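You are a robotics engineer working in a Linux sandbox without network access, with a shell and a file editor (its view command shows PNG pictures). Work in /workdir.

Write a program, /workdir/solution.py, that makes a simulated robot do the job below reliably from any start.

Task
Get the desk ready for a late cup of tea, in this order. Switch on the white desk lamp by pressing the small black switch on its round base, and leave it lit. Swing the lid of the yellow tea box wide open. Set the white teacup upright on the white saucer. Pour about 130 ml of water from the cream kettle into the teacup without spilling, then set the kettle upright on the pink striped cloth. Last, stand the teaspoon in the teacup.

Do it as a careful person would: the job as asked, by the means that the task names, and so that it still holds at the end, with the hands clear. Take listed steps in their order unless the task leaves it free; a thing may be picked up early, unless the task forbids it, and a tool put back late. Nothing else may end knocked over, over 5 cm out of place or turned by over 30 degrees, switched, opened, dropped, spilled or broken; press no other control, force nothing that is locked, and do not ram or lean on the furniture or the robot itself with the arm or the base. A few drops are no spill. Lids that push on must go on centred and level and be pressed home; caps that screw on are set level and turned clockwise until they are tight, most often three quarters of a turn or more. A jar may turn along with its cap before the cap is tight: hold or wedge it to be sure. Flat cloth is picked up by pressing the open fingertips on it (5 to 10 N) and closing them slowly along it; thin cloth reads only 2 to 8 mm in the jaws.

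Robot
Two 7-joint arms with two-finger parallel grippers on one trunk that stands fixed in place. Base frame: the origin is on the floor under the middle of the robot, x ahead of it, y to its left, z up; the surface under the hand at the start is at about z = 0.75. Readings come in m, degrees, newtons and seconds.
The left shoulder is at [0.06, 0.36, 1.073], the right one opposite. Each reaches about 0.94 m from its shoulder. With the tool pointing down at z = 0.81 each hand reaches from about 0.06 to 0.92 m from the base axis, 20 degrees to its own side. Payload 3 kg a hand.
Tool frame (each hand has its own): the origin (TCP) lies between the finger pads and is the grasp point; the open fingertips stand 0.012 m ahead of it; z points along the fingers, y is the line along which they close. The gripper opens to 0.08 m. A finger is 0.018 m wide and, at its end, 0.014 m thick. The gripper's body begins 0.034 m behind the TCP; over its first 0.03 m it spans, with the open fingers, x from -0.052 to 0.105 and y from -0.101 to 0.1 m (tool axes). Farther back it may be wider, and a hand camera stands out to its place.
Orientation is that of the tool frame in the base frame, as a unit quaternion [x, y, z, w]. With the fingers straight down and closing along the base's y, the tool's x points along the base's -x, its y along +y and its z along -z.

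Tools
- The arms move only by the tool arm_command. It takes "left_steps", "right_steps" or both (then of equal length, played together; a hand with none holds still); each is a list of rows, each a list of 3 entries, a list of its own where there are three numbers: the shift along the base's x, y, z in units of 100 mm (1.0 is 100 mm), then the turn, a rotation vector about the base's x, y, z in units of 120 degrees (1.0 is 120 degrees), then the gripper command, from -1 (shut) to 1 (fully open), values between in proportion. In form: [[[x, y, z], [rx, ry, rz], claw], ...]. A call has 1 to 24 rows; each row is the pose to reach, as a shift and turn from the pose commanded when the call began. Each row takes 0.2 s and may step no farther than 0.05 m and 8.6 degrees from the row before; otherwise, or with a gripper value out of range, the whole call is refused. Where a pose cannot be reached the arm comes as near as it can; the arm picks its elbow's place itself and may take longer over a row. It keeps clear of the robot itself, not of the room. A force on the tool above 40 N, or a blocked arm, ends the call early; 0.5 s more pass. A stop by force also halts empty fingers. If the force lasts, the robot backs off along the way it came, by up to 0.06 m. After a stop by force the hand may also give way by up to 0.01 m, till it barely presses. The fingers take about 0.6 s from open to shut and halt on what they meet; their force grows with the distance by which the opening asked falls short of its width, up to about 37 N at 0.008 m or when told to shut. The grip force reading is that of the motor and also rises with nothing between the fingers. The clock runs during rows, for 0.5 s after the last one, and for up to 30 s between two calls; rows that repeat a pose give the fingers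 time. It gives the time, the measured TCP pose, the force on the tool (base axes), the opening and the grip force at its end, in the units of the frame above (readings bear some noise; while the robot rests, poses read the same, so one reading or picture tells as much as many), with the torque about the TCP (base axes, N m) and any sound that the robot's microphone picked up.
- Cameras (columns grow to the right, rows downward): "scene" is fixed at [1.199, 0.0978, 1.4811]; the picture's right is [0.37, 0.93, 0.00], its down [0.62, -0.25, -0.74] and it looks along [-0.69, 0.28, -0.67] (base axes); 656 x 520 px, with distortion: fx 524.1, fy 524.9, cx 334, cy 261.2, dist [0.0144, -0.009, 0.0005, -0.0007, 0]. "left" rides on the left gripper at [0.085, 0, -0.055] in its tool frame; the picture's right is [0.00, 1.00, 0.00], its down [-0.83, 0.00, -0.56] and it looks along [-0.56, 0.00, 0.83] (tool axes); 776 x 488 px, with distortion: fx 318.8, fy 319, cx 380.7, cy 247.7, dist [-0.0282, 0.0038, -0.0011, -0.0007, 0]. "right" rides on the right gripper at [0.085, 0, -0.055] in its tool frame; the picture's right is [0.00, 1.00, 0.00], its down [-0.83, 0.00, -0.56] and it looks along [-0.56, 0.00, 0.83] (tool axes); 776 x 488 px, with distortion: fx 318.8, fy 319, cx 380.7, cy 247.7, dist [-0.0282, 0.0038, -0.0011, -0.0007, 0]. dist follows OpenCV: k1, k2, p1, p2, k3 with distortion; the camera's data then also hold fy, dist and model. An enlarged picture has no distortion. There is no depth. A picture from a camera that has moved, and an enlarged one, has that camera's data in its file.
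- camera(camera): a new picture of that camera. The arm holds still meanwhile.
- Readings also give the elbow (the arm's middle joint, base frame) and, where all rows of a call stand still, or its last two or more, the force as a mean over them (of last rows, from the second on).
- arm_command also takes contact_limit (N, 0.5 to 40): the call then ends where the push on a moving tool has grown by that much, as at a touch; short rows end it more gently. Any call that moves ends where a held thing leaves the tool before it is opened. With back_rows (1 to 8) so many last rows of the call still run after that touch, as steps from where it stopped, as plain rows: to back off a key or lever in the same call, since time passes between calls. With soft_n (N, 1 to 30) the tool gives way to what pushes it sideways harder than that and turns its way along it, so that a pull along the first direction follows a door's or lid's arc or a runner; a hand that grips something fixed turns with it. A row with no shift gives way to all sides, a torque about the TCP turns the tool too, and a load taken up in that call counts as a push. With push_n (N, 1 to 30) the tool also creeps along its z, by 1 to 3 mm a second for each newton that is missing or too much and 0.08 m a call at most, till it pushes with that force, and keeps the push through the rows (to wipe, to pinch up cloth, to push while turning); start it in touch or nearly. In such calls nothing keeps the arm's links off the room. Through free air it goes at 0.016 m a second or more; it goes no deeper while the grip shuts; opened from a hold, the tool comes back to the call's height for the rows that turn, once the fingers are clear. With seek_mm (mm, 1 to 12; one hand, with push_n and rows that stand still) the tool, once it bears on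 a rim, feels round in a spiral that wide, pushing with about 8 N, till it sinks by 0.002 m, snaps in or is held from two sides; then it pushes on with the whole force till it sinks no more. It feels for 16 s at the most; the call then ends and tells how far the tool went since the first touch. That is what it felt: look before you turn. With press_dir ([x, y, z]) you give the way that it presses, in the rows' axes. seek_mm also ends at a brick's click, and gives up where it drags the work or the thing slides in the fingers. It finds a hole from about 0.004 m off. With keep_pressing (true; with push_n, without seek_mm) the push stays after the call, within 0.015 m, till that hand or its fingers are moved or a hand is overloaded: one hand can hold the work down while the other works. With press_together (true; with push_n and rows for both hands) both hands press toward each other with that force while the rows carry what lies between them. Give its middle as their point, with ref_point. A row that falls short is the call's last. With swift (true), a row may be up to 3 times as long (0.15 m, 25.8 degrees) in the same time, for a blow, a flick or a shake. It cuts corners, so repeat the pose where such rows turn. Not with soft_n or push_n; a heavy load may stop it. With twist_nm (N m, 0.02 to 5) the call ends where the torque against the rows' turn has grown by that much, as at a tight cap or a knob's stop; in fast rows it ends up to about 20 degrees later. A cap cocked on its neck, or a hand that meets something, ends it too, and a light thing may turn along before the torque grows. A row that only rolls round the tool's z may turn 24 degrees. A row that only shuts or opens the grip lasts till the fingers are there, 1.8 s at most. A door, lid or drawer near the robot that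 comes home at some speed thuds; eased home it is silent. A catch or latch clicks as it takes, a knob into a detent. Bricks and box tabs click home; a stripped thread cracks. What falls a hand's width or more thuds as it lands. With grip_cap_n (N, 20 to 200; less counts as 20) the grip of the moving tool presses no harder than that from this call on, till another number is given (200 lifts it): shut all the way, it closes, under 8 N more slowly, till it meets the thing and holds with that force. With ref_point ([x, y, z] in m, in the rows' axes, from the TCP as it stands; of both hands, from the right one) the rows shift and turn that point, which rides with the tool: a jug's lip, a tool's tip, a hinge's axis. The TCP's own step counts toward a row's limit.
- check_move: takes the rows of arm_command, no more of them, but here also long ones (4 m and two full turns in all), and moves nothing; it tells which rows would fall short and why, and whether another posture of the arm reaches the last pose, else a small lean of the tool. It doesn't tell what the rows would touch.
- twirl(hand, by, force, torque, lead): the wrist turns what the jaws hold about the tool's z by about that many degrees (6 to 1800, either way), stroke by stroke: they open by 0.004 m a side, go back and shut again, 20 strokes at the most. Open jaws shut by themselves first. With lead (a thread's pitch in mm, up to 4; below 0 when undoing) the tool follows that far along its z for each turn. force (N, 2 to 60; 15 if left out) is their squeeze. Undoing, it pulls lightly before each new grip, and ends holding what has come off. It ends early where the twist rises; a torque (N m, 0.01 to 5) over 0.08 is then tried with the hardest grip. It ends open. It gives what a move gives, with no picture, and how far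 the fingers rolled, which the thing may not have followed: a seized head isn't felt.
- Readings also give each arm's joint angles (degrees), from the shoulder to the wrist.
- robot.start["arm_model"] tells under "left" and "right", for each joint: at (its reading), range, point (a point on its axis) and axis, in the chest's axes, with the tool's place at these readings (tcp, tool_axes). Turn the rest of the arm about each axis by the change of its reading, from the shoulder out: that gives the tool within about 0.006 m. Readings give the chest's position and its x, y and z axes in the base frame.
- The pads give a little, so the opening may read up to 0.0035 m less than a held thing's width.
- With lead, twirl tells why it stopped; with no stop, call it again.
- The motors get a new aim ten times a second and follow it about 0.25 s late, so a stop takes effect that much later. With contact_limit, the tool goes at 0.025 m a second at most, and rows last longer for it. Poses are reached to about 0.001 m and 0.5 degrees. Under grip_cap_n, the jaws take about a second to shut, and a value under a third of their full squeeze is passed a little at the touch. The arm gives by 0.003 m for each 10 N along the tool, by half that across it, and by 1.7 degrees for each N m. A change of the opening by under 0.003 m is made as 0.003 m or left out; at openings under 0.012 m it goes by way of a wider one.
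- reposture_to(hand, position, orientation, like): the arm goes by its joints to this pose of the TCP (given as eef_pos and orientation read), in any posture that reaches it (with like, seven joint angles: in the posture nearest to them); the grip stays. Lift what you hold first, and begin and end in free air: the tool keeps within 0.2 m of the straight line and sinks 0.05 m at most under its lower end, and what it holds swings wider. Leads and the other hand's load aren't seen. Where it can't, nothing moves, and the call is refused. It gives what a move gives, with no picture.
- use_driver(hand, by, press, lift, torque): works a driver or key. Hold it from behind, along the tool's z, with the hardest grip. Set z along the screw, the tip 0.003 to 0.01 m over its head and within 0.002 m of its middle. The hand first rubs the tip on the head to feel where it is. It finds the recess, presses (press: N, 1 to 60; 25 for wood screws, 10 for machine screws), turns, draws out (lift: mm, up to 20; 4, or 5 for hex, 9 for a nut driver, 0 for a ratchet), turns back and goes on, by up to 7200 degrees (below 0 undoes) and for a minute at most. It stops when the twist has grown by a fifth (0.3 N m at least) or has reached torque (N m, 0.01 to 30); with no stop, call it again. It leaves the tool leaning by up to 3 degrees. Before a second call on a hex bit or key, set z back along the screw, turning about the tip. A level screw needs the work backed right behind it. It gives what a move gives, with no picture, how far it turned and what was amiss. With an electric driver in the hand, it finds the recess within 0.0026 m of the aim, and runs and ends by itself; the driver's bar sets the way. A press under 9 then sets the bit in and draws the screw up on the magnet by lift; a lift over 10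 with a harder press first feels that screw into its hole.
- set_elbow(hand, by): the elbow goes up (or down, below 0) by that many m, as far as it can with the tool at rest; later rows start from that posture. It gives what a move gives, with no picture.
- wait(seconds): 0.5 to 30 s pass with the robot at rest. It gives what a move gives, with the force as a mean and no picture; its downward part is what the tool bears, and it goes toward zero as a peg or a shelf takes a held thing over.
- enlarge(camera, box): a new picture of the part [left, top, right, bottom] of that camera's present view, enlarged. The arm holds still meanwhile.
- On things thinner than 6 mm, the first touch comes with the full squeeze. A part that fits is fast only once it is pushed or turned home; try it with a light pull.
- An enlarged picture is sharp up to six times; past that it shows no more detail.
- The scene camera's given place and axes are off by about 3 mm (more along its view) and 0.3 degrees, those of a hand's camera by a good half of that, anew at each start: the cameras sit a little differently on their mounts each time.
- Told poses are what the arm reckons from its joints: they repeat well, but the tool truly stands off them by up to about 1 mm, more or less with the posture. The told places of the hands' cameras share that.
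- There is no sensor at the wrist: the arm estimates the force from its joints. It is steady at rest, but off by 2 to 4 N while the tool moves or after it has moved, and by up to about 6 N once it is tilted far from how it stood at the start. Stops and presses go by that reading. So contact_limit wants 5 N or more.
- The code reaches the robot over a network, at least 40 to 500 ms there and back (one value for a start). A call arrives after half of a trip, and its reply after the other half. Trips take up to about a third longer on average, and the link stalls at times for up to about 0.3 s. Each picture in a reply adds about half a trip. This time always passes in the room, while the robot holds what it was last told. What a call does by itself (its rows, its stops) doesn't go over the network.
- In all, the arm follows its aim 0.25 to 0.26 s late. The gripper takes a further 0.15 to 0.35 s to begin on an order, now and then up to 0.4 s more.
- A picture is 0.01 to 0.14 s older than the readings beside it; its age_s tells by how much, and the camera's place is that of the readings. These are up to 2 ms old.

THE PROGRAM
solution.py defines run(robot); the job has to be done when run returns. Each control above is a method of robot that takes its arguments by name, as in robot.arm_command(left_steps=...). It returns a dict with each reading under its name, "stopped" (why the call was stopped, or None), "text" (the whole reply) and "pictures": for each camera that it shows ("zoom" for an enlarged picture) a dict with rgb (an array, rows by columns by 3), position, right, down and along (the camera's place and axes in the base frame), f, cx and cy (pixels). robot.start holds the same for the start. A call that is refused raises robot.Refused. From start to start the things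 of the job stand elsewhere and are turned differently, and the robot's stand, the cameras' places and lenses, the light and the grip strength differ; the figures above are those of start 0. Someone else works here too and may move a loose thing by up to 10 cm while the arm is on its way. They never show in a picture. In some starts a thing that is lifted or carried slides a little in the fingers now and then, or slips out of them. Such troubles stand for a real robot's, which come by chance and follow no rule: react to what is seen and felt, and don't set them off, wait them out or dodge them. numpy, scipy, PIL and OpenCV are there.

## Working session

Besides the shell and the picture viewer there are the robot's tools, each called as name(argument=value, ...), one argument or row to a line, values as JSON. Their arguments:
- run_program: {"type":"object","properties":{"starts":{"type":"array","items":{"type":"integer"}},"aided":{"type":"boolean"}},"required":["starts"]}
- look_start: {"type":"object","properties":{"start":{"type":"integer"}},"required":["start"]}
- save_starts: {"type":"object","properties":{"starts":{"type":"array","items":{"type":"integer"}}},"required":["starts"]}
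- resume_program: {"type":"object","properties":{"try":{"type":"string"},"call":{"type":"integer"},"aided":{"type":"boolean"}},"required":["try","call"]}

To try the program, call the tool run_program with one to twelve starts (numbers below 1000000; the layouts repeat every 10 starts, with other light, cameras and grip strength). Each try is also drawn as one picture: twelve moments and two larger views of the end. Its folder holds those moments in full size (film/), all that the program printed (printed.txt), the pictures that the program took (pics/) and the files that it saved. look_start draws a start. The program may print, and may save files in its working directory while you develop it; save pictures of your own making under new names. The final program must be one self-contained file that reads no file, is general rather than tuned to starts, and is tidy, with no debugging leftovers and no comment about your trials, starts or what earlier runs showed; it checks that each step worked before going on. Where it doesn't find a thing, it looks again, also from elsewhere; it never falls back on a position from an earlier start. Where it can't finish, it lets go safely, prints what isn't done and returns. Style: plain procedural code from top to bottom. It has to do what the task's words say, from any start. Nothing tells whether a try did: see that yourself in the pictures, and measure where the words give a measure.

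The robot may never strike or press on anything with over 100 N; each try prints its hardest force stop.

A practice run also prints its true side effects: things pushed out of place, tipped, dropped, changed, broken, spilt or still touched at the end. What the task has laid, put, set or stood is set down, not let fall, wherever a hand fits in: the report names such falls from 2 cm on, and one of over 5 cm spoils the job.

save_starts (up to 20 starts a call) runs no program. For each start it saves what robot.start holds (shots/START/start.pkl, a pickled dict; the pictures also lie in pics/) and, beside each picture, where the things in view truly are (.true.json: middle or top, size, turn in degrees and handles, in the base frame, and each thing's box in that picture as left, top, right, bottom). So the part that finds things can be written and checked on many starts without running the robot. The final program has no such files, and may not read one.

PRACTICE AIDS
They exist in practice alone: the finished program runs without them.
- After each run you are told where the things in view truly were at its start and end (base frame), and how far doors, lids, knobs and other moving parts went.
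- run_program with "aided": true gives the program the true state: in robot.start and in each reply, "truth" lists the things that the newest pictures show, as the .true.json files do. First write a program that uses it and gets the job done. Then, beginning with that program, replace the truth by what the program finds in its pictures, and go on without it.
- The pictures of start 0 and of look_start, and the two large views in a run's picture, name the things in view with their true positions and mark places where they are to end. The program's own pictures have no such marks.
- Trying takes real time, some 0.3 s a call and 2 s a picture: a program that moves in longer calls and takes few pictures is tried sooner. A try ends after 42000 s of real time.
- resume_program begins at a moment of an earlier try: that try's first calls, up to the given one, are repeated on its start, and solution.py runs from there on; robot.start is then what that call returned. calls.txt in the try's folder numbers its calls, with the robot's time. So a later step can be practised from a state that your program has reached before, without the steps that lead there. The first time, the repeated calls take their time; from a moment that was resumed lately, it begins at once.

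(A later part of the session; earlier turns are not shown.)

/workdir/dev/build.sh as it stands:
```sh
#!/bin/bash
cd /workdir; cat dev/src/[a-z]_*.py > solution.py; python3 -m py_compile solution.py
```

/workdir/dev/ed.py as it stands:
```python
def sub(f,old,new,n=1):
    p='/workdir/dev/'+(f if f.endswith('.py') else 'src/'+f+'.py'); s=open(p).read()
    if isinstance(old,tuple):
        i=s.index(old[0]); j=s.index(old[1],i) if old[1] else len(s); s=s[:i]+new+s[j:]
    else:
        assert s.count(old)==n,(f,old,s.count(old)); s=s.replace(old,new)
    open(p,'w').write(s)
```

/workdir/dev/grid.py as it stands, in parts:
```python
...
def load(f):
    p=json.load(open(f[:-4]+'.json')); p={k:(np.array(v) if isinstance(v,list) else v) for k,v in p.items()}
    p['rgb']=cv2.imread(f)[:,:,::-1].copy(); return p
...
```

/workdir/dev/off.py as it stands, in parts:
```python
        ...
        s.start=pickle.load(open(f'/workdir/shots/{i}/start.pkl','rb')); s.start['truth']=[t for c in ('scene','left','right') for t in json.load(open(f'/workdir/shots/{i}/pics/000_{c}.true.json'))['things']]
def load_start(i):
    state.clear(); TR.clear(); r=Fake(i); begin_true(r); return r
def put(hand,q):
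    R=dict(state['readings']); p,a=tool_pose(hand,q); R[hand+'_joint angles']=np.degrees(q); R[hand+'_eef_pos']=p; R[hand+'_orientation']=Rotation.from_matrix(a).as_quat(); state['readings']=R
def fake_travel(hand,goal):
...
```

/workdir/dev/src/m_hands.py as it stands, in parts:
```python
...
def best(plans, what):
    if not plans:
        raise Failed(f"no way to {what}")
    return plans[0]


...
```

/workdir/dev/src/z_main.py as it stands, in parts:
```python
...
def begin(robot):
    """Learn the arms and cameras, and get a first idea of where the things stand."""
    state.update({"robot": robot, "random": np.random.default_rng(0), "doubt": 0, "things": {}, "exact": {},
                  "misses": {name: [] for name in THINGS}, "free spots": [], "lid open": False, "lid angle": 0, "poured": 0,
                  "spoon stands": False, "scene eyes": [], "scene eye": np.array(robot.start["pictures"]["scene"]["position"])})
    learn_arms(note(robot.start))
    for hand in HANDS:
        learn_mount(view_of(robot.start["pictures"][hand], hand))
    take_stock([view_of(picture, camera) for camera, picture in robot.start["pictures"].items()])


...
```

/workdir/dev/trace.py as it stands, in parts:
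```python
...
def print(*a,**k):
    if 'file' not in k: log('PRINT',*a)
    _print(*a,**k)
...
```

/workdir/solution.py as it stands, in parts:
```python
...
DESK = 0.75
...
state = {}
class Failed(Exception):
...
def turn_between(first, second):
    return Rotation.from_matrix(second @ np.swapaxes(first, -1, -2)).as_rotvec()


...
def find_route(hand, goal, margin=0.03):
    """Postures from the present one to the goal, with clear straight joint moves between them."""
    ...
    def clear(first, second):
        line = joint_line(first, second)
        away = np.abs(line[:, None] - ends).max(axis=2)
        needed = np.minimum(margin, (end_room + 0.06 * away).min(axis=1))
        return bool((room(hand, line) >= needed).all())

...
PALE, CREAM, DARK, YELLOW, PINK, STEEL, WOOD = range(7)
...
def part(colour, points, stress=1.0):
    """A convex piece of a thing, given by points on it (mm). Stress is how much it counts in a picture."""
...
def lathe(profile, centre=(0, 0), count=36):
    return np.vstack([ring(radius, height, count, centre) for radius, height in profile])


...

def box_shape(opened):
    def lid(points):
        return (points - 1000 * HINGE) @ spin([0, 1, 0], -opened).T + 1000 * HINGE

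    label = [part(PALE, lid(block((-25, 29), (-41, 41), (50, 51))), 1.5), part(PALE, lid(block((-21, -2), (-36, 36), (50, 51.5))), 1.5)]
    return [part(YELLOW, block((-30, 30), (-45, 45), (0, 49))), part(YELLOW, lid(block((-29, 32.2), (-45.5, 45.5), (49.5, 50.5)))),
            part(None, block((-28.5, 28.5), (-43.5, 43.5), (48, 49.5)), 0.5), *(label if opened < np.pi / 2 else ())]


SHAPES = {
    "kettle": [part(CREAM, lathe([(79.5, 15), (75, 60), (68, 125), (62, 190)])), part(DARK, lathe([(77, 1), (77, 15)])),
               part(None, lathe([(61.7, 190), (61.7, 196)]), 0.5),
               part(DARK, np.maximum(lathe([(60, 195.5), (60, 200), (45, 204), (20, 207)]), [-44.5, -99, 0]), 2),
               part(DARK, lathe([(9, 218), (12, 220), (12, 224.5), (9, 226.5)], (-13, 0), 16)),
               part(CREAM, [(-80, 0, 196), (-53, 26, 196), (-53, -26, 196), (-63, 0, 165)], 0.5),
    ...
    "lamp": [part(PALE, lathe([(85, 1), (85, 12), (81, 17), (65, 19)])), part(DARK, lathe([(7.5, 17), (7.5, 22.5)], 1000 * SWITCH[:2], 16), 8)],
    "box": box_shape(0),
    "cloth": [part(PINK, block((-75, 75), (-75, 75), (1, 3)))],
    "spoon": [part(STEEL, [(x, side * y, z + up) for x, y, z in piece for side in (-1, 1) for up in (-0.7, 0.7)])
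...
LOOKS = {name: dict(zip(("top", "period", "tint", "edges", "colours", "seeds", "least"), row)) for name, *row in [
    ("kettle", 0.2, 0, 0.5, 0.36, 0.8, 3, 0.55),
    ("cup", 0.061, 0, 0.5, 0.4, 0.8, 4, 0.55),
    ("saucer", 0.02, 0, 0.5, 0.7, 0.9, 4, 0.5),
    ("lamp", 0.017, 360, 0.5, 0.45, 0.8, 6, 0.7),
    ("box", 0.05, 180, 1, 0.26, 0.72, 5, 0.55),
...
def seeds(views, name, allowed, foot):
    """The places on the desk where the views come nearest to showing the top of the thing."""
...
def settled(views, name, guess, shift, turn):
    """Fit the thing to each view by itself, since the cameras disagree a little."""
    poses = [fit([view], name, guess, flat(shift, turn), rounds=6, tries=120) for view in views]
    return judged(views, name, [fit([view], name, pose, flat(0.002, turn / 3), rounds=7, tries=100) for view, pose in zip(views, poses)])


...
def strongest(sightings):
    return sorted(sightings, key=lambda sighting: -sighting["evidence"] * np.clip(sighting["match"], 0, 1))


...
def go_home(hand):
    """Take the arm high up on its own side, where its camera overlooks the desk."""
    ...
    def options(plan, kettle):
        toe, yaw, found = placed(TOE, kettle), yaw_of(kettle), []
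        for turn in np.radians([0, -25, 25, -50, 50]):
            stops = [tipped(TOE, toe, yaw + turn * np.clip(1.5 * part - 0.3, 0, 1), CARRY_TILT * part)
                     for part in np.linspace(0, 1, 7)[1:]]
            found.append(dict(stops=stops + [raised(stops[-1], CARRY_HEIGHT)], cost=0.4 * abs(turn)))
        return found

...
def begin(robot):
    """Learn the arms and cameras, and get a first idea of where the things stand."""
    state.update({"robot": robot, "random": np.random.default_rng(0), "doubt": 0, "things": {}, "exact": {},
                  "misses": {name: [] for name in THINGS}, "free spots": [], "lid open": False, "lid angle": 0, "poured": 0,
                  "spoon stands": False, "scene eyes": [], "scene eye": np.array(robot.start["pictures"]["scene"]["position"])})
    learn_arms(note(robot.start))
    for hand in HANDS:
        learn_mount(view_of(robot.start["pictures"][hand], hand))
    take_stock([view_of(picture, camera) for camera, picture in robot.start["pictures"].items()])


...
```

```bash
cd /workdir && python3 - <<'E'
exec(open('dev/ed.py').read())
sub('z_main','''    state.update({"robot": robot,''','''    state.clear()
    SHAPES["box"] = box_shape(0)
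    state.update({"robot": robot,''')
sub('d_shapes','''    "box": box_shape(0),
''','')
sub('d_shapes','''def box_shape(opened):
''','''def box_shape(opened):
    """The box with its lid open by this angle. The label tells back from front as long as it faces up."""
''')
E
sed -i 's/^def load_start(i):$/SHAPES["box"]=box_shape(0)\ndef load_start(i):/' dev/off.py
bash dev/build.sh; awk 'length>140{print FILENAME": "FNR": "$0}' dev/src/*.py; grep -n "import" solution.py; cp solution.py dev/old/final_a.py
```

```text
dev/src/d_shapes.py: 65:     "lamp": [part(PALE, lathe([(85, 1), (85, 12), (81, 17), (65, 19)])), part(DARK, lathe([(7.5, 17), (7.5, 22.5)], 1000 * SWITCH[:2], 16), 8)],
dev/src/e_sight.py: 219:     plane = np.stack(np.meshgrid(np.arange(0, 1.25, cell), np.arange(-0.95, 0.95, cell), DESK + foot + height, indexing="ij"), axis=-1)[:, :, 0]
dev/src/e_sight.py: 285:     return [judged(views, name, [fit([view], name, pose, flat(0.003, 0.06)) for view, pose in zip(views, option)]) for option in options[:3]]
dev/src/e_sight.py: 294:     found = strongest([settled(views, name, seed, 0.007, 0.08 * bool(LOOKS[name]["period"])) for seed in seeds(views, name, allowed, height)])
dev/src/m_hands.py: 223:     latest = np.round([np.linalg.norm(place - now[0]) + 0.1 * np.linalg.norm(turn_between(axes, now[1])) for place, axes in trail], 2).argmin()
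2:from itertools import product
4:import cv2
5:import numpy as np
6:from scipy.spatial import ConvexHull
7:from scipy.spatial.transform import Rotation
```

```bash
cd /workdir && python3 - <<'E'
exec(open('dev/ed.py').read())
sub('d_shapes','''(65, 19)])), part(DARK, lathe([(7.5, 17)''','''(65, 19)])),
             part(DARK, lathe([(7.5, 17)''')
sub('e_sight','''    plane = np.stack(np.meshgrid(np.arange(0, 1.25, cell), np.arange(-0.95, 0.95, cell), DESK + foot + height, indexing="ij"), axis=-1)[:, :, 0]
''','''    grid = np.meshgrid(np.arange(0, 1.25, cell), np.arange(-0.95, 0.95, cell), DESK + foot + height, indexing="ij")
    plane = np.stack(grid, axis=-1)[:, :, 0]
''')
sub('e_sight','''for view, pose in zip(views, option)]) for option in options[:3]]''','''for view, pose in zip(views, option)])
            for option in options[:3]]''')
sub('e_sight','''    found = strongest([settled(views, name, seed, 0.007, 0.08 * bool(LOOKS[name]["period"])) for seed in seeds(views, name, allowed, height)])
''','''    turn = 0.08 if LOOKS[name]["period"] else 0
    found = strongest([settled(views, name, seed, 0.007, turn) for seed in seeds(views, name, allowed, height)])
''')
sub('m_hands','''    latest = np.round([np.linalg.norm(place - now[0]) + 0.1 * np.linalg.norm(turn_between(axes, now[1])) for place, axes in trail], 2).argmin()
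''','''    distances = [np.linalg.norm(place - now[0]) + 0.1 * np.linalg.norm(turn_between(axes, now[1])) for place, axes in trail]
    latest = np.round(distances, 2).argmin()
''')
E
bash dev/build.sh; cp solution.py dev/old/final_a.py; cat > /tmp/t11.py <<'E'
import sys,pickle,time; sys.path.insert(0,'/workdir')
import solution as S
class R:
    class Refused(Exception): pass
for i in (0,3):
    r=R(); r.start=pickle.load(open(f'/workdir/shots/{i}/start.pkl','rb')); t=time.time(); S.begin(r); print({k:v[0].round(2).tolist() for k,v in S.state['things'].items()},round(time.time()-t))
    for h in S.HANDS:
        S.travel=lambda hand,goal: print(hand,'route',bool(S.find_route(hand,goal)))
        S.state['things'].pop('lamp',None); S.go_home(h)
E
python3 /tmp/t11.py
```

```text
{'kettle': [0.39, 0.14, 0.75], 'cup': [0.44, 0.38, 0.75], 'saucer': [0.61, 0.27, 0.75], 'lamp': [0.79, 0.62, 0.75], 'box': [0.54, 0.44, 0.75], 'cloth': [0.65, 0.0, 0.75], 'spoon': [0.78, 0.17, 0.75]} 17
left route True
right route True
{'kettle': [0.41, -0.34, 0.75], 'cup': [0.33, -0.16, 0.75], 'saucer': [0.62, -0.34, 0.75], 'lamp': [1.0, -0.21, 0.75], 'box': [0.7, -0.17, 0.75], 'cloth': [0.46, -0.55, 0.75], 'spoon': [0.62, -0.49, 0.75]} 18
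left route True
right route True
```

run_program(
  starts=[1000,1001,1002,1003,1004,1005,1006,1007,1008,1009],
)

```text
start 1000: the program ran to its end; ended at 595 s after 241 calls; force stops 0; side effects: none; picture: runs/045_start1000/film.png
truly, at the start (base frame, m): desk lamp switch middle [0.749, 0.585, 0.772], slid to -0.0 (shut 0.0, open 0.002); tea box lid middle [0.544, 0.445, 0.8], turned to -0.0 degrees (shut 0.0, open 115.0); teacup middle [0.436, 0.391, 0.781], turned 140.0 degrees; saucer middle [0.608, 0.269, 0.76], turned -45.0 degrees; kettle middle [0.373, 0.168, 0.848], turned 121.0 degrees; dish cloth middle [0.643, 0.007, 0.753], its own corners [[0.535, 0.008, 0.751], [0.539, 0.002, 0.753], [0.542, 0.006, 0.754], [0.543, 0.011, 0.756]], 27% lying open; teaspoon middle [0.779, 0.176, 0.757], turned 59.0 degrees; kettle lid middle [0.387, 0.143, 0.949], turned to -0.0 degrees (shut 0.0, open 82.0); tea box middle [0.544, 0.445, 0.774], turned -45.0 degrees; kettle switch middle [0.444, 0.238, 0.772], turned to -0.0 degrees (shut 0.0, open 14.0)
truly, at the end (base frame, m): desk lamp switch middle [0.749, 0.585, 0.772], slid to -0.0 (shut 0.0, open 0.002); tea box lid middle [0.58, 0.481, 0.83], turned to 108.4 degrees (shut 0.0, open 115.0); teacup middle [0.603, 0.278, 0.787], turned 147.0 degrees; saucer middle [0.608, 0.269, 0.76], turned -45.0 degrees; kettle middle [0.656, -0.028, 0.852], turned -77.0 degrees; dish cloth middle [0.639, 0.013, 0.752], its own corners [[0.531, 0.016, 0.751], [0.535, 0.01, 0.753], [0.538, 0.014, 0.754], [0.539, 0.018, 0.757]], 26% lying open; teaspoon middle [0.596, 0.245, 0.811], turned 55.0 degrees
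truly, parts that move: desk lamp switch slides from 0 (shut) to 2 (open) mm: -0 at the start, -0 to 2 on the way, -0 at the end; tea box lid turns from 0 (shut) to 115 (open) degrees: -0 at the start, -0 to 108.4 on the way, 108.4 at the end; kettle lid turns from 0 (shut) to 82 (open) degrees: -0 at the start, -0 to -0 on the way, -0 at the end; kettle switch turns from 0 (shut) to 14 (open) degrees: -0 at the start, -0 to -0 on the way, 0 at the end; left desk drawer slides from 0 (shut) to 320 (open) mm: 0 at the start, 0 to 0 on the way, 0 at the end; scale power key slides from 0 (shut) to 2 (open) mm: -0 at the start, -0 to -0 on the way, -0 at the end; scale tare key slides from 0 (shut) to 2 (open) mm: -0 at the start, -0 to -0 on the way, -0 at the end; exercise book cover turns from 180 (shut) to 0 (open) degrees: 0 at the start, 0 to 0 on the way, 0 at the end
The desk is ready; the cup holds about 129 ml.

start 1001: the program ran to its end; ended at 530 s after 263 calls; force stops 0; side effects: none; picture: runs/045_start1001/film.png
truly, at the start (base frame, m): desk lamp switch middle [0.893, -0.216, 0.772], slid to -0.0 (shut 0.0, open 0.002); tea box lid middle [0.649, -0.17, 0.8], turned to -0.0 degrees (shut 0.0, open 115.0); teacup middle [0.412, -0.163, 0.781], turned -86.0 degrees; saucer middle [0.57, -0.34, 0.76], turned -90.0 degrees; kettle middle [0.359, -0.367, 0.848], turned 177.0 degrees; dish cloth middle [0.41, -0.55, 0.753], its own corners [[0.334, -0.473, 0.751], [0.333, -0.48, 0.753], [0.337, -0.479, 0.754], [0.341, -0.476, 0.756]], 27% lying open; teaspoon middle [0.616, -0.496, 0.757], turned -8.0 degrees; kettle lid middle [0.387, -0.369, 0.949], turned to -0.0 degrees (shut 0.0, open 82.0); scale power key middle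 [0.588, -0.604, 0.766], slid to -0.0 (shut 0.0, open 0.002); kettle switch middle [0.34, -0.27, 0.772], turned to -0.0 degrees (shut 0.0, open 14.0)
truly, at the end (base frame, m): desk lamp switch middle [0.893, -0.216, 0.772], slid to -0.0 (shut 0.0, open 0.002); tea box lid middle [0.7, -0.17, 0.829], turned to 113.1 degrees (shut 0.0, open 115.0); teacup middle [0.574, -0.351, 0.787], turned -83.0 degrees; saucer middle [0.57, -0.34, 0.76], turned -90.0 degrees; kettle middle [0.382, -0.534, 0.852], turned 150.0 degrees; dish cloth middle [0.41, -0.55, 0.752], its own corners [[0.333, -0.474, 0.751], [0.332, -0.481, 0.753], [0.337, -0.48, 0.756], [0.341, -0.477, 0.759]], 27% lying open; teaspoon middle [0.541, -0.335, 0.81], turned -9.0 degrees; kettle lid middle [0.406, -0.549, 0.953], turned to -0.0 degrees (shut 0.0, open 82.0)
truly, parts that move: desk lamp switch slides from 0 (shut) to 2 (open) mm: -0 at the start, -0 to 2 on the way, -0 at the end; tea box lid turns from 0 (shut) to 115 (open) degrees: -0 at the start, -0 to 113.1 on the way, 113.1 at the end; kettle lid turns from 0 (shut) to 82 (open) degrees: -0 at the start, -0 to -0 on the way, -0 at the end; scale power key slides from 0 (shut) to 2 (open) mm: -0 at the start, -0 to -0 on the way, -0 at the end; kettle switch turns from 0 (shut) to 14 (open) degrees: -0 at the start, -0 to -0 on the way, 0 at the end; scale tare key slides from 0 (shut) to 2 (open) mm: -0 at the start, -0 to -0 on the way, -0 at the end
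The desk is ready; the cup holds about 130 ml.

start 1002: the program ran to its end; ended at 455 s after 215 calls; force stops 0; side effects: none; picture: runs/045_start1002/film.png
truly, at the start (base frame, m): desk lamp switch middle [0.893, -0.166, 0.772], slid to -0.0 (shut 0.0, open 0.002); tea box lid middle [0.649, -0.12, 0.8], turned to -0.0 degrees (shut 0.0, open 115.0); teacup middle [0.485, -0.103, 0.781], turned 21.0 degrees; saucer middle [0.57, -0.29, 0.76], turned -90.0 degrees; kettle middle [0.391, -0.29, 0.848], turned 0.0 degrees; dish cloth middle [0.41, -0.5, 0.753], its own corners [[0.334, -0.423, 0.751], [0.333, -0.43, 0.753], [0.337, -0.429, 0.754], [0.341, -0.426, 0.756]], 27% lying open; teaspoon middle [0.6, -0.44, 0.757], turned 90.0 degrees; kettle lid middle [0.363, -0.289, 0.949], turned to -0.0 degrees (shut 0.0, open 82.0); kettle switch middle [0.415, -0.387, 0.772], turned to -0.0 degrees (shut 0.0, open 14.0); scale power key middle [0.588, -0.554, 0.766], slid to -0.0 (shut 0.0, open 0.002); tea box middle [0.65, -0.12, 0.774], turned -90.0 degrees; scale tare key middle [0.573, -0.665, 0.766], slid to -0.0 (shut 0.0, open 0.002); desk scale middle [0.656, -0.62, 0.759], turned -98.0 degrees; game console middle [0.74, -0.31, 0.767], turned -90.0 degrees
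truly, at the end (base frame, m): desk lamp switch middle [0.893, -0.166, 0.772], slid to -0.0 (shut 0.0, open 0.002); tea box lid middle [0.7, -0.119, 0.83], turned to 106.4 degrees (shut 0.0, open 115.0); teacup middle [0.581, -0.284, 0.787], turned 22.0 degrees; saucer middle [0.57, -0.29, 0.76], turned -90.0 degrees; kettle middle [0.387, -0.522, 0.852], turned -145.0 degrees; dish cloth middle [0.412, -0.499, 0.752], its own corners [[0.337, -0.422, 0.751], [0.336, -0.428, 0.753], [0.34, -0.427, 0.755], [0.344, -0.425, 0.757]], 26% lying open; teaspoon middle [0.591, -0.31, 0.812], turned 129.0 degrees; kettle lid middle [0.411, -0.507, 0.953], turned to -0.0 degrees (shut 0.0, open 82.0)
truly, parts that move: desk lamp switch slides from 0 (shut) to 2 (open) mm: -0 at the start, -0 to 2 on the way, -0 at the end; tea box lid turns from 0 (shut) to 115 (open) degrees: -0 at the start, -0 to 106.4 on the way, 106.4 at the end; kettle lid turns from 0 (shut) to 82 (open) degrees: -0 at the start, -0 to -0 on the way, -0 at the end; kettle switch turns from 0 (shut) to 14 (open) degrees: -0 at the start, -0 to -0 on the way, 0 at the end; scale power key slides from 0 (shut) to 2 (open) mm: -0 at the start, -0 to -0 on the way, -0 at the end; scale tare key slides from 0 (shut) to 2 (open) mm: -0 at the start, -0 to -0 on the way, -0 at the end
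The desk is ready; the cup holds about 136 ml.

start 1003: the program ran to its end; ended at 547 s after 255 calls; force stops 0; side effects: none; picture: runs/045_start1003/film.png
truly, at the start (base frame, m): desk lamp switch middle [0.943, -0.216, 0.772], slid to -0.0 (shut 0.0, open 0.002); tea box lid middle [0.699, -0.17, 0.8], turned to -0.0 degrees (shut 0.0, open 115.0); teacup middle [0.333, -0.147, 0.781], turned 69.0 degrees; saucer middle [0.62, -0.34, 0.76], turned -90.0 degrees; kettle middle [0.441, -0.34, 0.848], turned 0.0 degrees; dish cloth middle [0.46, -0.55, 0.753], its own corners [[0.384, -0.473, 0.751], [0.383, -0.48, 0.753], [0.387, -0.479, 0.754], [0.391, -0.476, 0.756]], 27% lying open; teaspoon middle [0.618, -0.494, 0.757], turned 32.0 degrees; kettle lid middle [0.413, -0.339, 0.949], turned to -0.0 degrees (shut 0.0, open 82.0); kettle switch middle [0.465, -0.437, 0.772], turned to -0.0 degrees (shut 0.0, open 14.0)
truly, at the end (base frame, m): desk lamp switch middle [0.943, -0.216, 0.772], slid to -0.0 (shut 0.0, open 0.002); tea box lid middle [0.747, -0.17, 0.829], turned to 112.3 degrees (shut 0.0, open 115.0); teacup middle [0.631, -0.334, 0.787], turned 29.0 degrees; saucer middle [0.62, -0.34, 0.76], turned -90.0 degrees; kettle middle [0.437, -0.528, 0.852], turned 139.0 degrees; dish cloth middle [0.46, -0.55, 0.752], its own corners [[0.384, -0.474, 0.751], [0.383, -0.48, 0.753], [0.388, -0.48, 0.756], [0.392, -0.477, 0.759]], 27% lying open; teaspoon middle [0.638, -0.368, 0.812], turned 121.0 degrees; kettle lid middle [0.458, -0.548, 0.953], turned to -0.0 degrees (shut 0.0, open 82.0)
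truly, parts that move: desk lamp switch slides from 0 (shut) to 2 (open) mm: -0 at the start, -0 to 2 on the way, -0 at the end; tea box lid turns from 0 (shut) to 115 (open) degrees: -0 at the start, -0 to 112.3 on the way, 112.3 at the end; kettle lid turns from 0 (shut) to 82 (open) degrees: -0 at the start, -0 to -0 on the way, -0 at the end; kettle switch turns from 0 (shut) to 14 (open) degrees: -0 at the start, -0 to -0 on the way, 0 at the end; left desk drawer slides from 0 (shut) to 320 (open) mm: 0 at the start, 0 to 0 on the way, 0 at the end; scale power key slides from 0 (shut) to 2 (open) mm: -0 at the start, -0 to -0 on the way, -0 at the end; scale tare key slides from 0 (shut) to 2 (open) mm: -0 at the start, -0 to -0 on the way, -0 at the end
The desk is ready; the cup holds about 119 ml.

start 1004: the program ran to its end; ended at 445 s after 235 calls; force stops 0; side effects: none; picture: runs/045_start1004/film.png
truly, at the start (base frame, m): desk lamp switch middle [0.893, -0.166, 0.772], slid to -0.0 (shut 0.0, open 0.002); tea box lid middle [0.649, -0.12, 0.8], turned to -0.0 degrees (shut 0.0, open 115.0); teacup middle [0.362, -0.096, 0.781], turned -161.0 degrees; saucer middle [0.57, -0.29, 0.76], turned -90.0 degrees; kettle middle [0.345, -0.289, 0.848], turned 21.0 degrees; dish cloth middle [0.41, -0.5, 0.753], its own corners [[0.334, -0.423, 0.751], [0.333, -0.43, 0.753], [0.337, -0.429, 0.754], [0.341, -0.426, 0.756]], 27% lying open; teaspoon middle [0.615, -0.468, 0.757], turned 6.0 degrees; kettle lid middle [0.319, -0.298, 0.949], turned to -0.0 degrees (shut 0.0, open 82.0); tea box middle [0.65, -0.12, 0.774], turned -90.0 degrees; kettle switch middle [0.402, -0.37, 0.772], turned to -0.0 degrees (shut 0.0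, open 14.0); scale power key middle [0.588, -0.554, 0.766], slid to -0.0 (shut 0.0, open 0.002); scale tare key middle [0.573, -0.665, 0.766], slid to -0.0 (shut 0.0, open 0.002); desk scale middle [0.656, -0.62, 0.759], turned -98.0 degrees; desk lamp middle [0.89, -0.081, 0.978], turned -145.0 degrees
truly, at the end (base frame, m): desk lamp switch middle [0.893, -0.166, 0.772], slid to -0.0 (shut 0.0, open 0.002); tea box lid middle [0.697, -0.12, 0.829], turned to 111.4 degrees (shut 0.0, open 115.0); teacup middle [0.577, -0.296, 0.787], turned -74.0 degrees; saucer middle [0.57, -0.29, 0.76], turned -90.0 degrees; kettle middle [0.387, -0.48, 0.852], turned 142.0 degrees; dish cloth middle [0.411, -0.501, 0.752], its own corners [[0.334, -0.426, 0.751], [0.333, -0.432, 0.753], [0.337, -0.432, 0.756], [0.341, -0.429, 0.759]], 27% lying open; teaspoon middle [0.547, -0.266, 0.812], turned -24.0 degrees; kettle lid middle [0.409, -0.499, 0.953], turned to -0.0 degrees (shut 0.0, open 82.0)
truly, parts that move: desk lamp switch slides from 0 (shut) to 2 (open) mm: -0 at the start, -0 to 2 on the way, -0 at the end; tea box lid turns from 0 (shut) to 115 (open) degrees: -0 at the start, -0 to 111.4 on the way, 111.4 at the end; kettle lid turns from 0 (shut) to 82 (open) degrees: -0 at the start, -0 to -0 on the way, -0 at the end; kettle switch turns from 0 (shut) to 14 (open) degrees: -0 at the start, -0 to -0 on the way, 0 at the end; scale power key slides from 0 (shut) to 2 (open) mm: -0 at the start, -0 to -0 on the way, -0 at the end; scale tare key slides from 0 (shut) to 2 (open) mm: -0 at the start, -0 to -0 on the way, -0 at the end
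The desk is ready; the cup holds about 123 ml.

start 1005: the program ran to its end; ended at 524 s after 254 calls; force stops 0; side effects: none; picture: runs/045_start1005/film.png
truly, at the start (base frame, m): desk lamp switch middle [0.749, 0.585, 0.772], slid to -0.0 (shut 0.0, open 0.002); tea box lid middle [0.544, 0.445, 0.8], turned to -0.0 degrees (shut 0.0, open 115.0); teacup middle [0.319, 0.197, 0.781], turned -134.0 degrees; saucer middle [0.608, 0.269, 0.76], turned -45.0 degrees; kettle middle [0.482, 0.142, 0.848], turned 45.0 degrees; dish cloth middle [0.643, 0.007, 0.753], its own corners [[0.535, 0.008, 0.751], [0.539, 0.002, 0.753], [0.542, 0.006, 0.754], [0.543, 0.011, 0.756]], 27% lying open; teaspoon middle [0.768, 0.191, 0.757], turned 35.0 degrees; kettle lid middle [0.462, 0.123, 0.949], turned to -0.0 degrees (shut 0.0, open 82.0); kettle switch middle [0.567, 0.091, 0.772], turned to -0.0 degrees (shut 0.0, open 14.0); tea box middle [0.544, 0.445, 0.774], turned -45.0 degrees; desk lamp middle [0.687, 0.643, 0.978], turned -100.0 degrees; scale power key middle [0.808, 0.095, 0.766], slid to -0.0 (shut 0.0, open 0.002)
truly, at the end (base frame, m): desk lamp switch middle [0.749, 0.585, 0.772], slid to -0.0 (shut 0.0, open 0.002); tea box lid middle [0.578, 0.479, 0.829], turned to 113.3 degrees (shut 0.0, open 115.0); teacup middle [0.614, 0.26, 0.787], turned -47.0 degrees; saucer middle [0.608, 0.269, 0.76], turned -45.0 degrees; kettle middle [0.668, 0.014, 0.852], turned 22.0 degrees; dish cloth middle [0.641, 0.008, 0.752], its own corners [[0.533, 0.011, 0.751], [0.537, 0.006, 0.753], [0.54, 0.009, 0.754], [0.54, 0.014, 0.756]], 27% lying open; teaspoon middle [0.578, 0.252, 0.811], turned 30.0 degrees
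truly, parts that move: desk lamp switch slides from 0 (shut) to 2 (open) mm: -0 at the start, -0 to 1.7 on the way, -0 at the end; tea box lid turns from 0 (shut) to 115 (open) degrees: -0 at the start, -0 to 113.3 on the way, 113.3 at the end; kettle lid turns from 0 (shut) to 82 (open) degrees: -0 at the start, -0 to -0 on the way, -0 at the end; kettle switch turns from 0 (shut) to 14 (open) degrees: -0 at the start, -0 to -0 on the way, 0 at the end; scale power key slides from 0 (shut) to 2 (open) mm: -0 at the start, -0 to -0 on the way, -0 at the end; scale tare key slides from 0 (shut) to 2 (open) mm: -0 at the start, -0 to -0 on the way, -0 at the end; left desk drawer slides from 0 (shut) to 320 (open) mm: 0 at the start, 0 to 0 on the way, 0 at the end
The desk is ready; the cup holds about 133 ml.

start 1006: the program ran to its end; ended at 397 s after 229 calls; force stops 0; side effects: none; picture: runs/045_start1006/film.png
truly, at the start (base frame, m): desk lamp switch middle [0.893, -0.166, 0.772], slid to -0.0 (shut 0.0, open 0.002); tea box lid middle [0.649, -0.12, 0.8], turned to -0.0 degrees (shut 0.0, open 115.0); teacup middle [0.452, -0.094, 0.781], turned -145.0 degrees; saucer middle [0.57, -0.29, 0.76], turned -90.0 degrees; kettle middle [0.391, -0.29, 0.848], turned 0.0 degrees; dish cloth middle [0.41, -0.5, 0.753], its own corners [[0.334, -0.423, 0.751], [0.333, -0.43, 0.753], [0.337, -0.429, 0.754], [0.341, -0.426, 0.756]], 27% lying open; teaspoon middle [0.615, -0.45, 0.757], turned -21.0 degrees; kettle lid middle [0.363, -0.289, 0.949], turned to -0.0 degrees (shut 0.0, open 82.0); tea box middle [0.65, -0.12, 0.774], turned -90.0 degrees; kettle switch middle [0.415, -0.387, 0.772], turned to -0.0 degrees (shut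 0.0, open 14.0); desk lamp middle [0.89, -0.081, 0.978], turned -145.0 degrees; scale power key middle [0.588, -0.554, 0.766], slid to -0.0 (shut 0.0, open 0.002); scale tare key middle [0.573, -0.665, 0.766], slid to -0.0 (shut 0.0, open 0.002); game console middle [0.74, -0.31, 0.767], turned -90.0 degrees; desk scale middle [0.656, -0.62, 0.759], turned -98.0 degrees; wallet middle [0.775, -0.45, 0.759], turned -78.0 degrees
truly, at the end (base frame, m): desk lamp switch middle [0.893, -0.166, 0.772], slid to -0.0 (shut 0.0, open 0.002); tea box lid middle [0.702, -0.12, 0.829], turned to 108.6 degrees (shut 0.0, open 115.0); teacup middle [0.565, -0.303, 0.787], turned -102.0 degrees; saucer middle [0.57, -0.29, 0.76], turned -90.0 degrees; kettle middle [0.386, -0.518, 0.852], turned -153.0 degrees; dish cloth middle [0.411, -0.5, 0.752], its own corners [[0.335, -0.422, 0.751], [0.334, -0.429, 0.753], [0.339, -0.428, 0.755], [0.343, -0.425, 0.757]], 26% lying open; teaspoon middle [0.539, -0.279, 0.81], turned -25.0 degrees; kettle lid middle [0.412, -0.507, 0.953], turned to -0.0 degrees (shut 0.0, open 82.0)
truly, parts that move: desk lamp switch slides from 0 (shut) to 2 (open) mm: -0 at the start, -0 to 2 on the way, -0 at the end; tea box lid turns from 0 (shut) to 115 (open) degrees: -0 at the start, -0 to 108.6 on the way, 108.6 at the end; kettle lid turns from 0 (shut) to 82 (open) degrees: -0 at the start, -0 to -0 on the way, -0 at the end; kettle switch turns from 0 (shut) to 14 (open) degrees: -0 at the start, -0 to -0 on the way, 0 at the end; scale power key slides from 0 (shut) to 2 (open) mm: -0 at the start, -0 to -0 on the way, -0 at the end; scale tare key slides from 0 (shut) to 2 (open) mm: -0 at the start, -0 to -0 on the way, -0 at the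 end
The desk is ready; the cup holds about 134 ml.

start 1007: the program ran to its end; ended at 475 s after 232 calls; force stops 0; side effects: none; picture: runs/045_start1007/film.png
truly, at the start (base frame, m): desk lamp switch middle [0.893, -0.166, 0.772], slid to -0.0 (shut 0.0, open 0.002); tea box lid middle [0.649, -0.12, 0.8], turned to -0.0 degrees (shut 0.0, open 115.0); teacup middle [0.382, -0.112, 0.781], turned -133.0 degrees; saucer middle [0.593, -0.262, 0.76], turned -180.0 degrees; kettle middle [0.323, -0.332, 0.848], turned 179.0 degrees; dish cloth middle [0.41, -0.5, 0.753], its own corners [[0.334, -0.423, 0.751], [0.333, -0.43, 0.753], [0.337, -0.429, 0.754], [0.341, -0.426, 0.756]], 27% lying open; teaspoon middle [0.568, -0.475, 0.757], turned 168.0 degrees; kettle lid middle [0.351, -0.332, 0.949], turned to -0.0 degrees (shut 0.0, open 82.0); tea box middle [0.65, -0.12, 0.774], turned -90.0 degrees; kettle switch middle [0.3, -0.235, 0.772], turned to -0.0 degrees (shut 0.0, open 14.0); scale power key middle [0.588, -0.554, 0.766], slid to -0.0 (shut 0.0, open 0.002)
truly, at the end (base frame, m): desk lamp switch middle [0.893, -0.166, 0.772], slid to -0.0 (shut 0.0, open 0.002); tea box lid middle [0.698, -0.12, 0.829], turned to 113.3 degrees (shut 0.0, open 115.0); teacup middle [0.594, -0.273, 0.787], turned -91.0 degrees; saucer middle [0.593, -0.262, 0.76], turned -180.0 degrees; kettle middle [0.387, -0.481, 0.852], turned 144.0 degrees; dish cloth middle [0.41, -0.501, 0.752], its own corners [[0.333, -0.425, 0.751], [0.332, -0.431, 0.753], [0.337, -0.431, 0.756], [0.341, -0.428, 0.759]], 27% lying open; teaspoon middle [0.612, -0.286, 0.811], turned 125.0 degrees; kettle lid middle [0.409, -0.498, 0.953],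 turned to -0.0 degrees (shut 0.0, open 82.0)
truly, parts that move: desk lamp switch slides from 0 (shut) to 2 (open) mm: -0 at the start, -0 to 2 on the way, -0 at the end; tea box lid turns from 0 (shut) to 115 (open) degrees: -0 at the start, -0 to 113.3 on the way, 113.3 at the end; kettle lid turns from 0 (shut) to 82 (open) degrees: -0 at the start, -0 to -0 on the way, -0 at the end; kettle switch turns from 0 (shut) to 14 (open) degrees: -0 at the start, -0 to -0 on the way, 0 at the end; scale power key slides from 0 (shut) to 2 (open) mm: -0 at the start, -0 to -0 on the way, -0 at the end; scale tare key slides from 0 (shut) to 2 (open) mm: -0 at the start, -0 to -0 on the way, -0 at the end
The desk is ready; the cup holds about 126 ml.

start 1008: the program ran to its end; ended at 444 s after 219 calls; force stops 0; side effects: none; picture: runs/045_start1008/film.png
truly, at the start (base frame, m): desk lamp switch middle [0.893, -0.116, 0.772], slid to -0.0 (shut 0.0, open 0.002); tea box lid middle [0.649, -0.07, 0.8], turned to -0.0 degrees (shut 0.0, open 115.0); teacup middle [0.516, -0.038, 0.781], turned 2.0 degrees; saucer middle [0.57, -0.24, 0.76], turned -90.0 degrees; kettle middle [0.338, -0.106, 0.848], turned 80.0 degrees; dish cloth middle [0.41, -0.45, 0.753], its own corners [[0.334, -0.373, 0.751], [0.333, -0.38, 0.753], [0.337, -0.379, 0.754], [0.341, -0.376, 0.756]], 27% lying open; teaspoon middle [0.604, -0.439, 0.757], turned 170.0 degrees; kettle lid middle [0.333, -0.134, 0.949], turned to -0.0 degrees (shut 0.0, open 82.0); kettle switch middle [0.438, -0.099, 0.772], turned to -0.0 degrees (shut 0.0, open 14.0); scale power key middle [0.588, -0.504, 0.766], slid to -0.0 (shut 0.0, open 0.002); tea box middle [0.65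, -0.07, 0.774], turned -90.0 degrees; scale tare key middle [0.573, -0.615, 0.766], slid to -0.0 (shut 0.0, open 0.002); desk scale middle [0.656, -0.57, 0.759], turned -98.0 degrees
truly, at the end (base frame, m): desk lamp switch middle [0.893, -0.116, 0.772], slid to -0.0 (shut 0.0, open 0.002); tea box lid middle [0.701, -0.07, 0.83], turned to 106.2 degrees (shut 0.0, open 115.0); teacup middle [0.581, -0.237, 0.787], turned 4.0 degrees; saucer middle [0.57, -0.24, 0.76], turned -90.0 degrees; kettle middle [0.388, -0.429, 0.852], turned 141.0 degrees; dish cloth middle [0.411, -0.45, 0.752], its own corners [[0.334, -0.375, 0.751], [0.333, -0.381, 0.753], [0.338, -0.381, 0.755], [0.342, -0.378, 0.759]], 27% lying open; teaspoon middle [0.601, -0.245, 0.811], turned 167.0 degrees; kettle lid middle [0.41, -0.448, 0.953], turned to -0.0 degrees (shut 0.0, open 82.0)
truly, parts that move: desk lamp switch slides from 0 (shut) to 2 (open) mm: -0 at the start, -0 to 2 on the way, -0 at the end; tea box lid turns from 0 (shut) to 115 (open) degrees: -0 at the start, -0 to 106.2 on the way, 106.2 at the end; kettle lid turns from 0 (shut) to 82 (open) degrees: -0 at the start, -0 to -0 on the way, -0 at the end; kettle switch turns from 0 (shut) to 14 (open) degrees: -0 at the start, -0 to -0 on the way, 0 at the end; scale power key slides from 0 (shut) to 2 (open) mm: -0 at the start, -0 to -0 on the way, -0 at the end; scale tare key slides from 0 (shut) to 2 (open) mm: -0 at the start, -0 to -0 on the way, -0 at the end
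The desk is ready; the cup holds about 127 ml.

start 1009: the program ran to its end; ended at 476 s after 255 calls; force stops 0; side effects: none; picture: runs/045_start1009/film.png
truly, at the start (base frame, m): desk lamp switch middle [0.893, -0.166, 0.772], slid to -0.0 (shut 0.0, open 0.002); tea box lid middle [0.649, -0.12, 0.8], turned to -0.0 degrees (shut 0.0, open 115.0); teacup middle [0.39, -0.129, 0.781], turned -96.0 degrees; saucer middle [0.57, -0.29, 0.76], turned -90.0 degrees; kettle middle [0.391, -0.29, 0.848], turned 0.0 degrees; dish cloth middle [0.41, -0.5, 0.753], its own corners [[0.334, -0.423, 0.751], [0.333, -0.43, 0.753], [0.337, -0.429, 0.754], [0.341, -0.426, 0.756]], 27% lying open; teaspoon middle [0.59, -0.411, 0.757], turned -5.0 degrees; kettle lid middle [0.363, -0.289, 0.949], turned to -0.0 degrees (shut 0.0, open 82.0); kettle switch middle [0.415, -0.387, 0.772], turned to -0.0 degrees (shut 0.0, open 14.0); scale power key middle [0.588, -0.554, 0.766], slid to -0.0 (shut 0.0, open 0.002); tea box middle [0.65, -0.12, 0.774], turned -90.0 degrees; scale tare key middle [0.573, -0.665, 0.766], slid to -0.0 (shut 0.0, open 0.002)
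truly, at the end (base frame, m): desk lamp switch middle [0.893, -0.166, 0.772], slid to -0.0 (shut 0.0, open 0.002); tea box lid middle [0.697, -0.12, 0.829], turned to 113.5 degrees (shut 0.0, open 115.0); teacup middle [0.572, -0.299, 0.787], turned -91.0 degrees; saucer middle [0.57, -0.29, 0.76], turned -90.0 degrees; kettle middle [0.393, -0.528, 0.852], turned -130.0 degrees; dish cloth middle [0.409, -0.498, 0.752], its own corners [[0.332, -0.423, 0.751], [0.331, -0.43, 0.753], [0.335, -0.429, 0.754], [0.339, -0.426, 0.757]], 26% lying open; teaspoon middle [0.565, -0.318, 0.811], turned 72.0 degrees; kettle lid middle [0.412, -0.508, 0.953], turned to -0.0 degrees (shut 0.0, open 82.0)
truly, parts that move: desk lamp switch slides from 0 (shut) to 2 (open) mm: -0 at the start, -0 to 1.4 on the way, -0 at the end; tea box lid turns from 0 (shut) to 115 (open) degrees: -0 at the start, -0 to 113.5 on the way, 113.5 at the end; kettle lid turns from 0 (shut) to 82 (open) degrees: -0 at the start, -0 to -0 on the way, -0 at the end; kettle switch turns from 0 (shut) to 14 (open) degrees: -0 at the start, -0 to -0 on the way, 0 at the end; scale power key slides from 0 (shut) to 2 (open) mm: -0 at the start, -0 to -0 on the way, -0 at the end; scale tare key slides from 0 (shut) to 2 (open) mm: -0 at the start, -0 to -0 on the way, -0 at the end
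The desk is ready; the cup holds about 127 ml.
```

```bash
cd /workdir
cmp solution.py runs/045_start1000/solution.py && echo same; cat runs/045_start100*/printed.txt | sort | uniq -c | cut -c1-150; ls runs/045_start1000/film; python3 - <<'E'
import glob,cv2,numpy as np,json,sys
sys.path.insert(0,'/workdir')
S={1000:(0.608,0.269),1001:(0.57,-0.34),1002:(0.57,-0.29),1003:(0.62,-0.34),1004:(0.57,-0.29),1005:(0.608,0.269),1006:(0.57,-0.29),1007:(0.593,-0.262),1008:(0.57,-0.24),1009:(0.57,-0.29)}
A=[];B=[]
for s in S:
    sc=sorted(glob.glob(f'runs/045_start{s}/pics/*_scene.png'))
    im=cv2.resize(cv2.imread(sc[-1]),(492,390),interpolation=cv2.INTER_AREA); cv2.putText(im,str(s),(5,20),0,0.7,(0,255,255),2); A.append(im)
A+= [np.zeros_like(A[0])]*2
cv2.imwrite('view/a.png',np.vstack([np.hstack(A[i:i+4]) for i in (0,4,8)]))
E
```

```text
same
      1 The desk is ready; the cup holds about 119 ml.
      1 The desk is ready; the cup holds about 123 ml.
      1 The desk is ready; the cup holds about 126 ml.
      2 The desk is ready; the cup holds about 127 ml.
      1 The desk is ready; the cup holds about 129 ml.
      1 The desk is ready; the cup holds about 130 ml.
      1 The desk is ready; the cup holds about 133 ml.
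      1 The desk is ready; the cup holds about 134 ml.
      1 The desk is ready; the cup holds about 136 ml.
00_0s.png
01_66s.png
02_90s.png
03_118s.png
04_160s.png
05_189s.png
06_255s.png
07_307s.png
08_382s.png
09_437s.png
10_551s.png
11_595s.png
```

View /workdir/view/a.png

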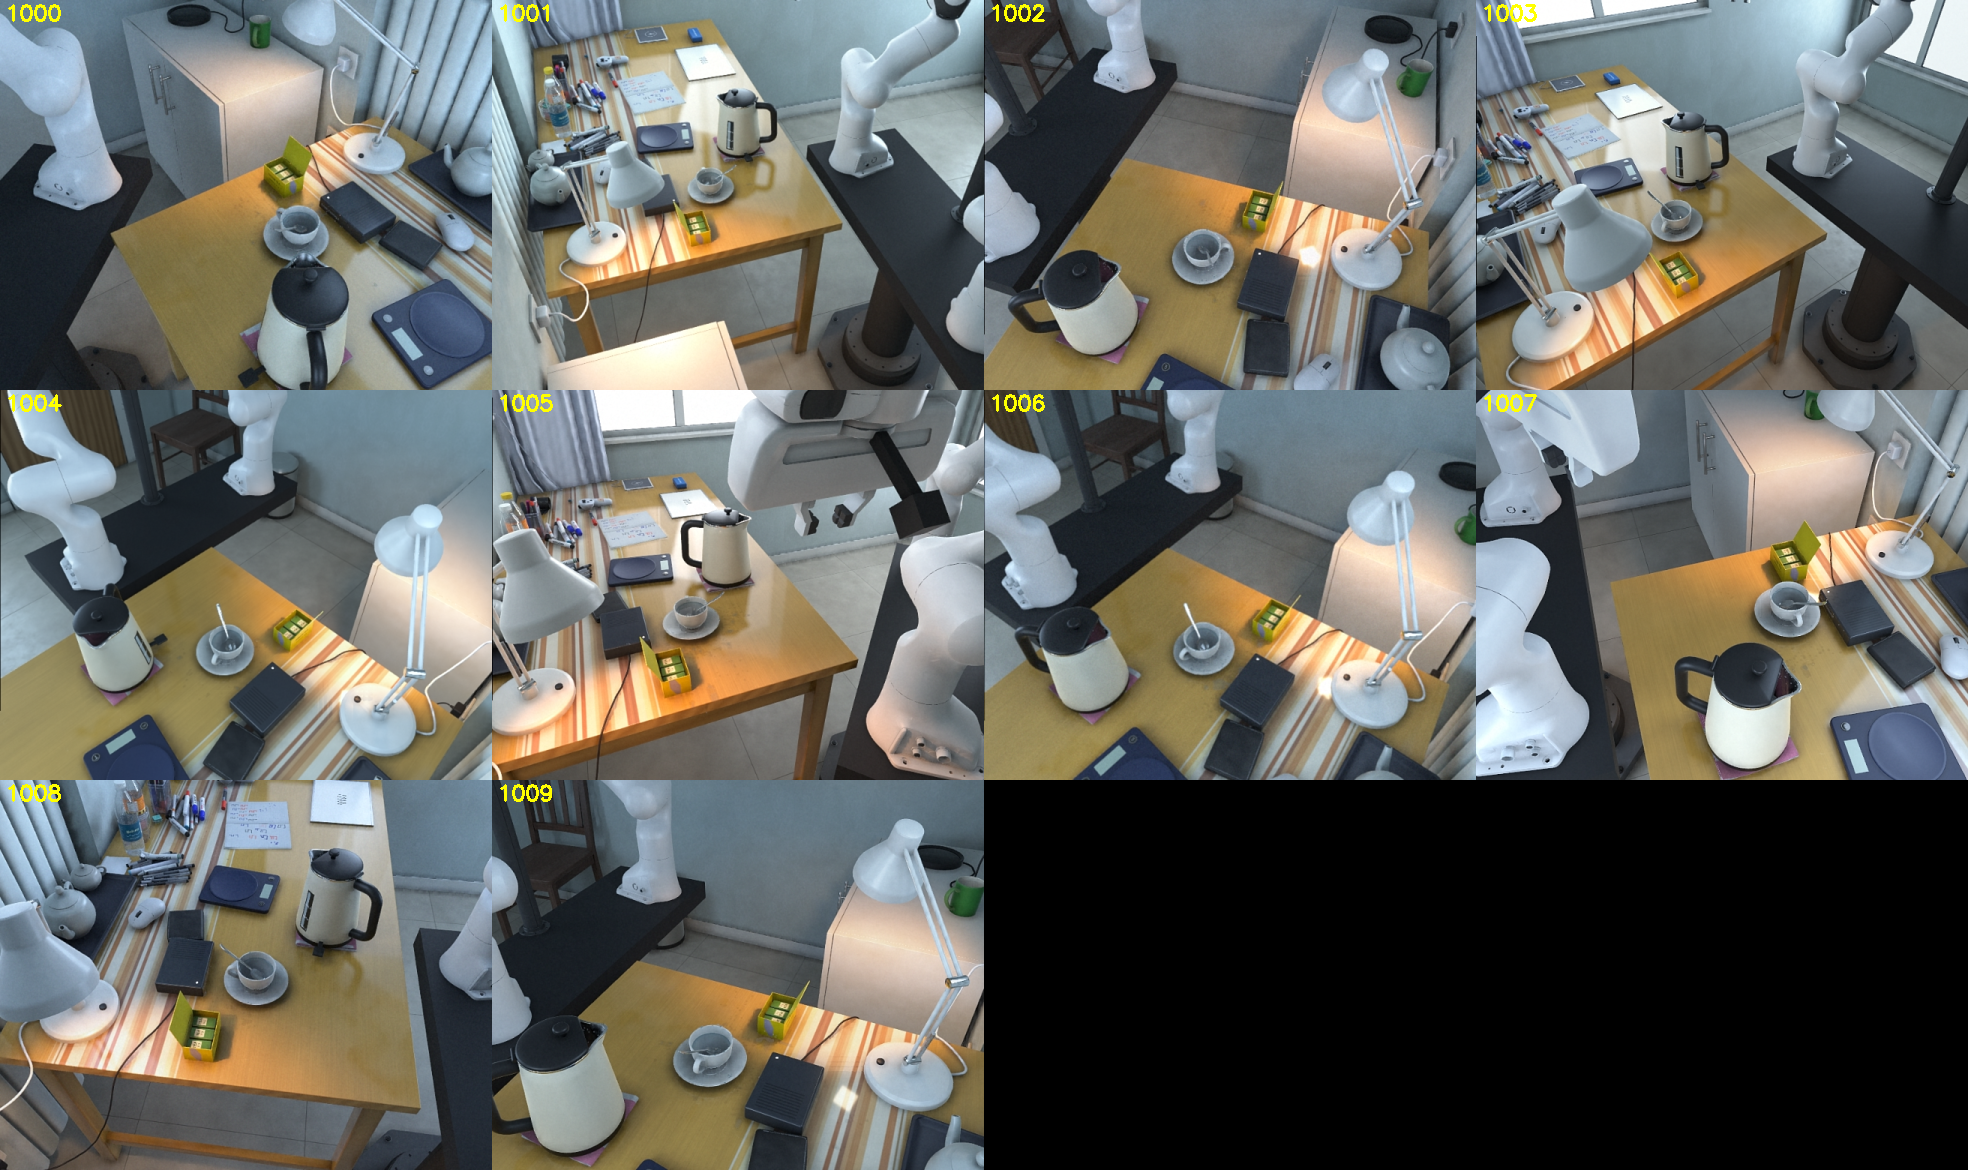

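```bash
cd /workdir && python3 - <<'E'
import glob,cv2,numpy as np,json,re
S={1000:(0.608,0.269),1001:(0.57,-0.34),1002:(0.57,-0.29),1003:(0.62,-0.34),1004:(0.57,-0.29),1005:(0.608,0.269),1006:(0.57,-0.29),1007:(0.593,-0.262),1008:(0.57,-0.24),1009:(0.57,-0.29)}
A=[];B=[]
def proj(j,p):
    d=np.array(p)-j['position']; z=d@j['along']; return np.array([j['cx']+j['f']*(d@j['right'])/z,j['cy']+j['f']*(d@j['down'])/z]),z
for s,xy in S.items():
    P=sorted(glob.glob(f'runs/045_start{s}/pics/*.png')); c=np.r_[xy,0.79]
    Z=[p for p in P if 'zoom' in p]; good=[]
    for p in Z:
        j=json.load(open(p[:-3]+'json')); im=None; q,z=proj(j,c); w=j.get('width',0)
        if 0.06*j['f']/z>180: 
            im=cv2.imread(p); h,w=im.shape[:2]
            if abs(q[0]-w/2)<w/8 and abs(q[1]-h/2)<h/6: good.append(p)
    im=cv2.resize(cv2.imread(good[-1]),(330,330),interpolation=cv2.INTER_AREA); cv2.putText(im,str(s),(5,20),0,0.7,(0,255,255),2); A.append(im)
    # closest hand view of the cup after the pour
    H=[p for p in P if p>good[-1] and ('left' in p or 'right' in p)]; best=None
    for p in H:
        j=json.load(open(p[:-3]+'json')); q,z=proj(j,c)
        if z>0.05 and 120<q[0]<650 and 80<q[1]<400 and (best is None or z<best[0]): best=(z,p,q,j)
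    z,p,q,j=best; r=0.14*j['f']/z; k=165/r; im=cv2.warpAffine(cv2.imread(p),np.array([[k,0,165-k*q[0]],[0,k,165-k*q[1]]]),(330,330),flags=cv2.INTER_CUBIC); B.append(im)
cv2.imwrite('view/a.png',np.vstack([np.hstack(A[:5]),np.hstack(B[:5]),np.hstack(A[5:]),np.hstack(B[5:])]))
E
```

```text
(no output)
```

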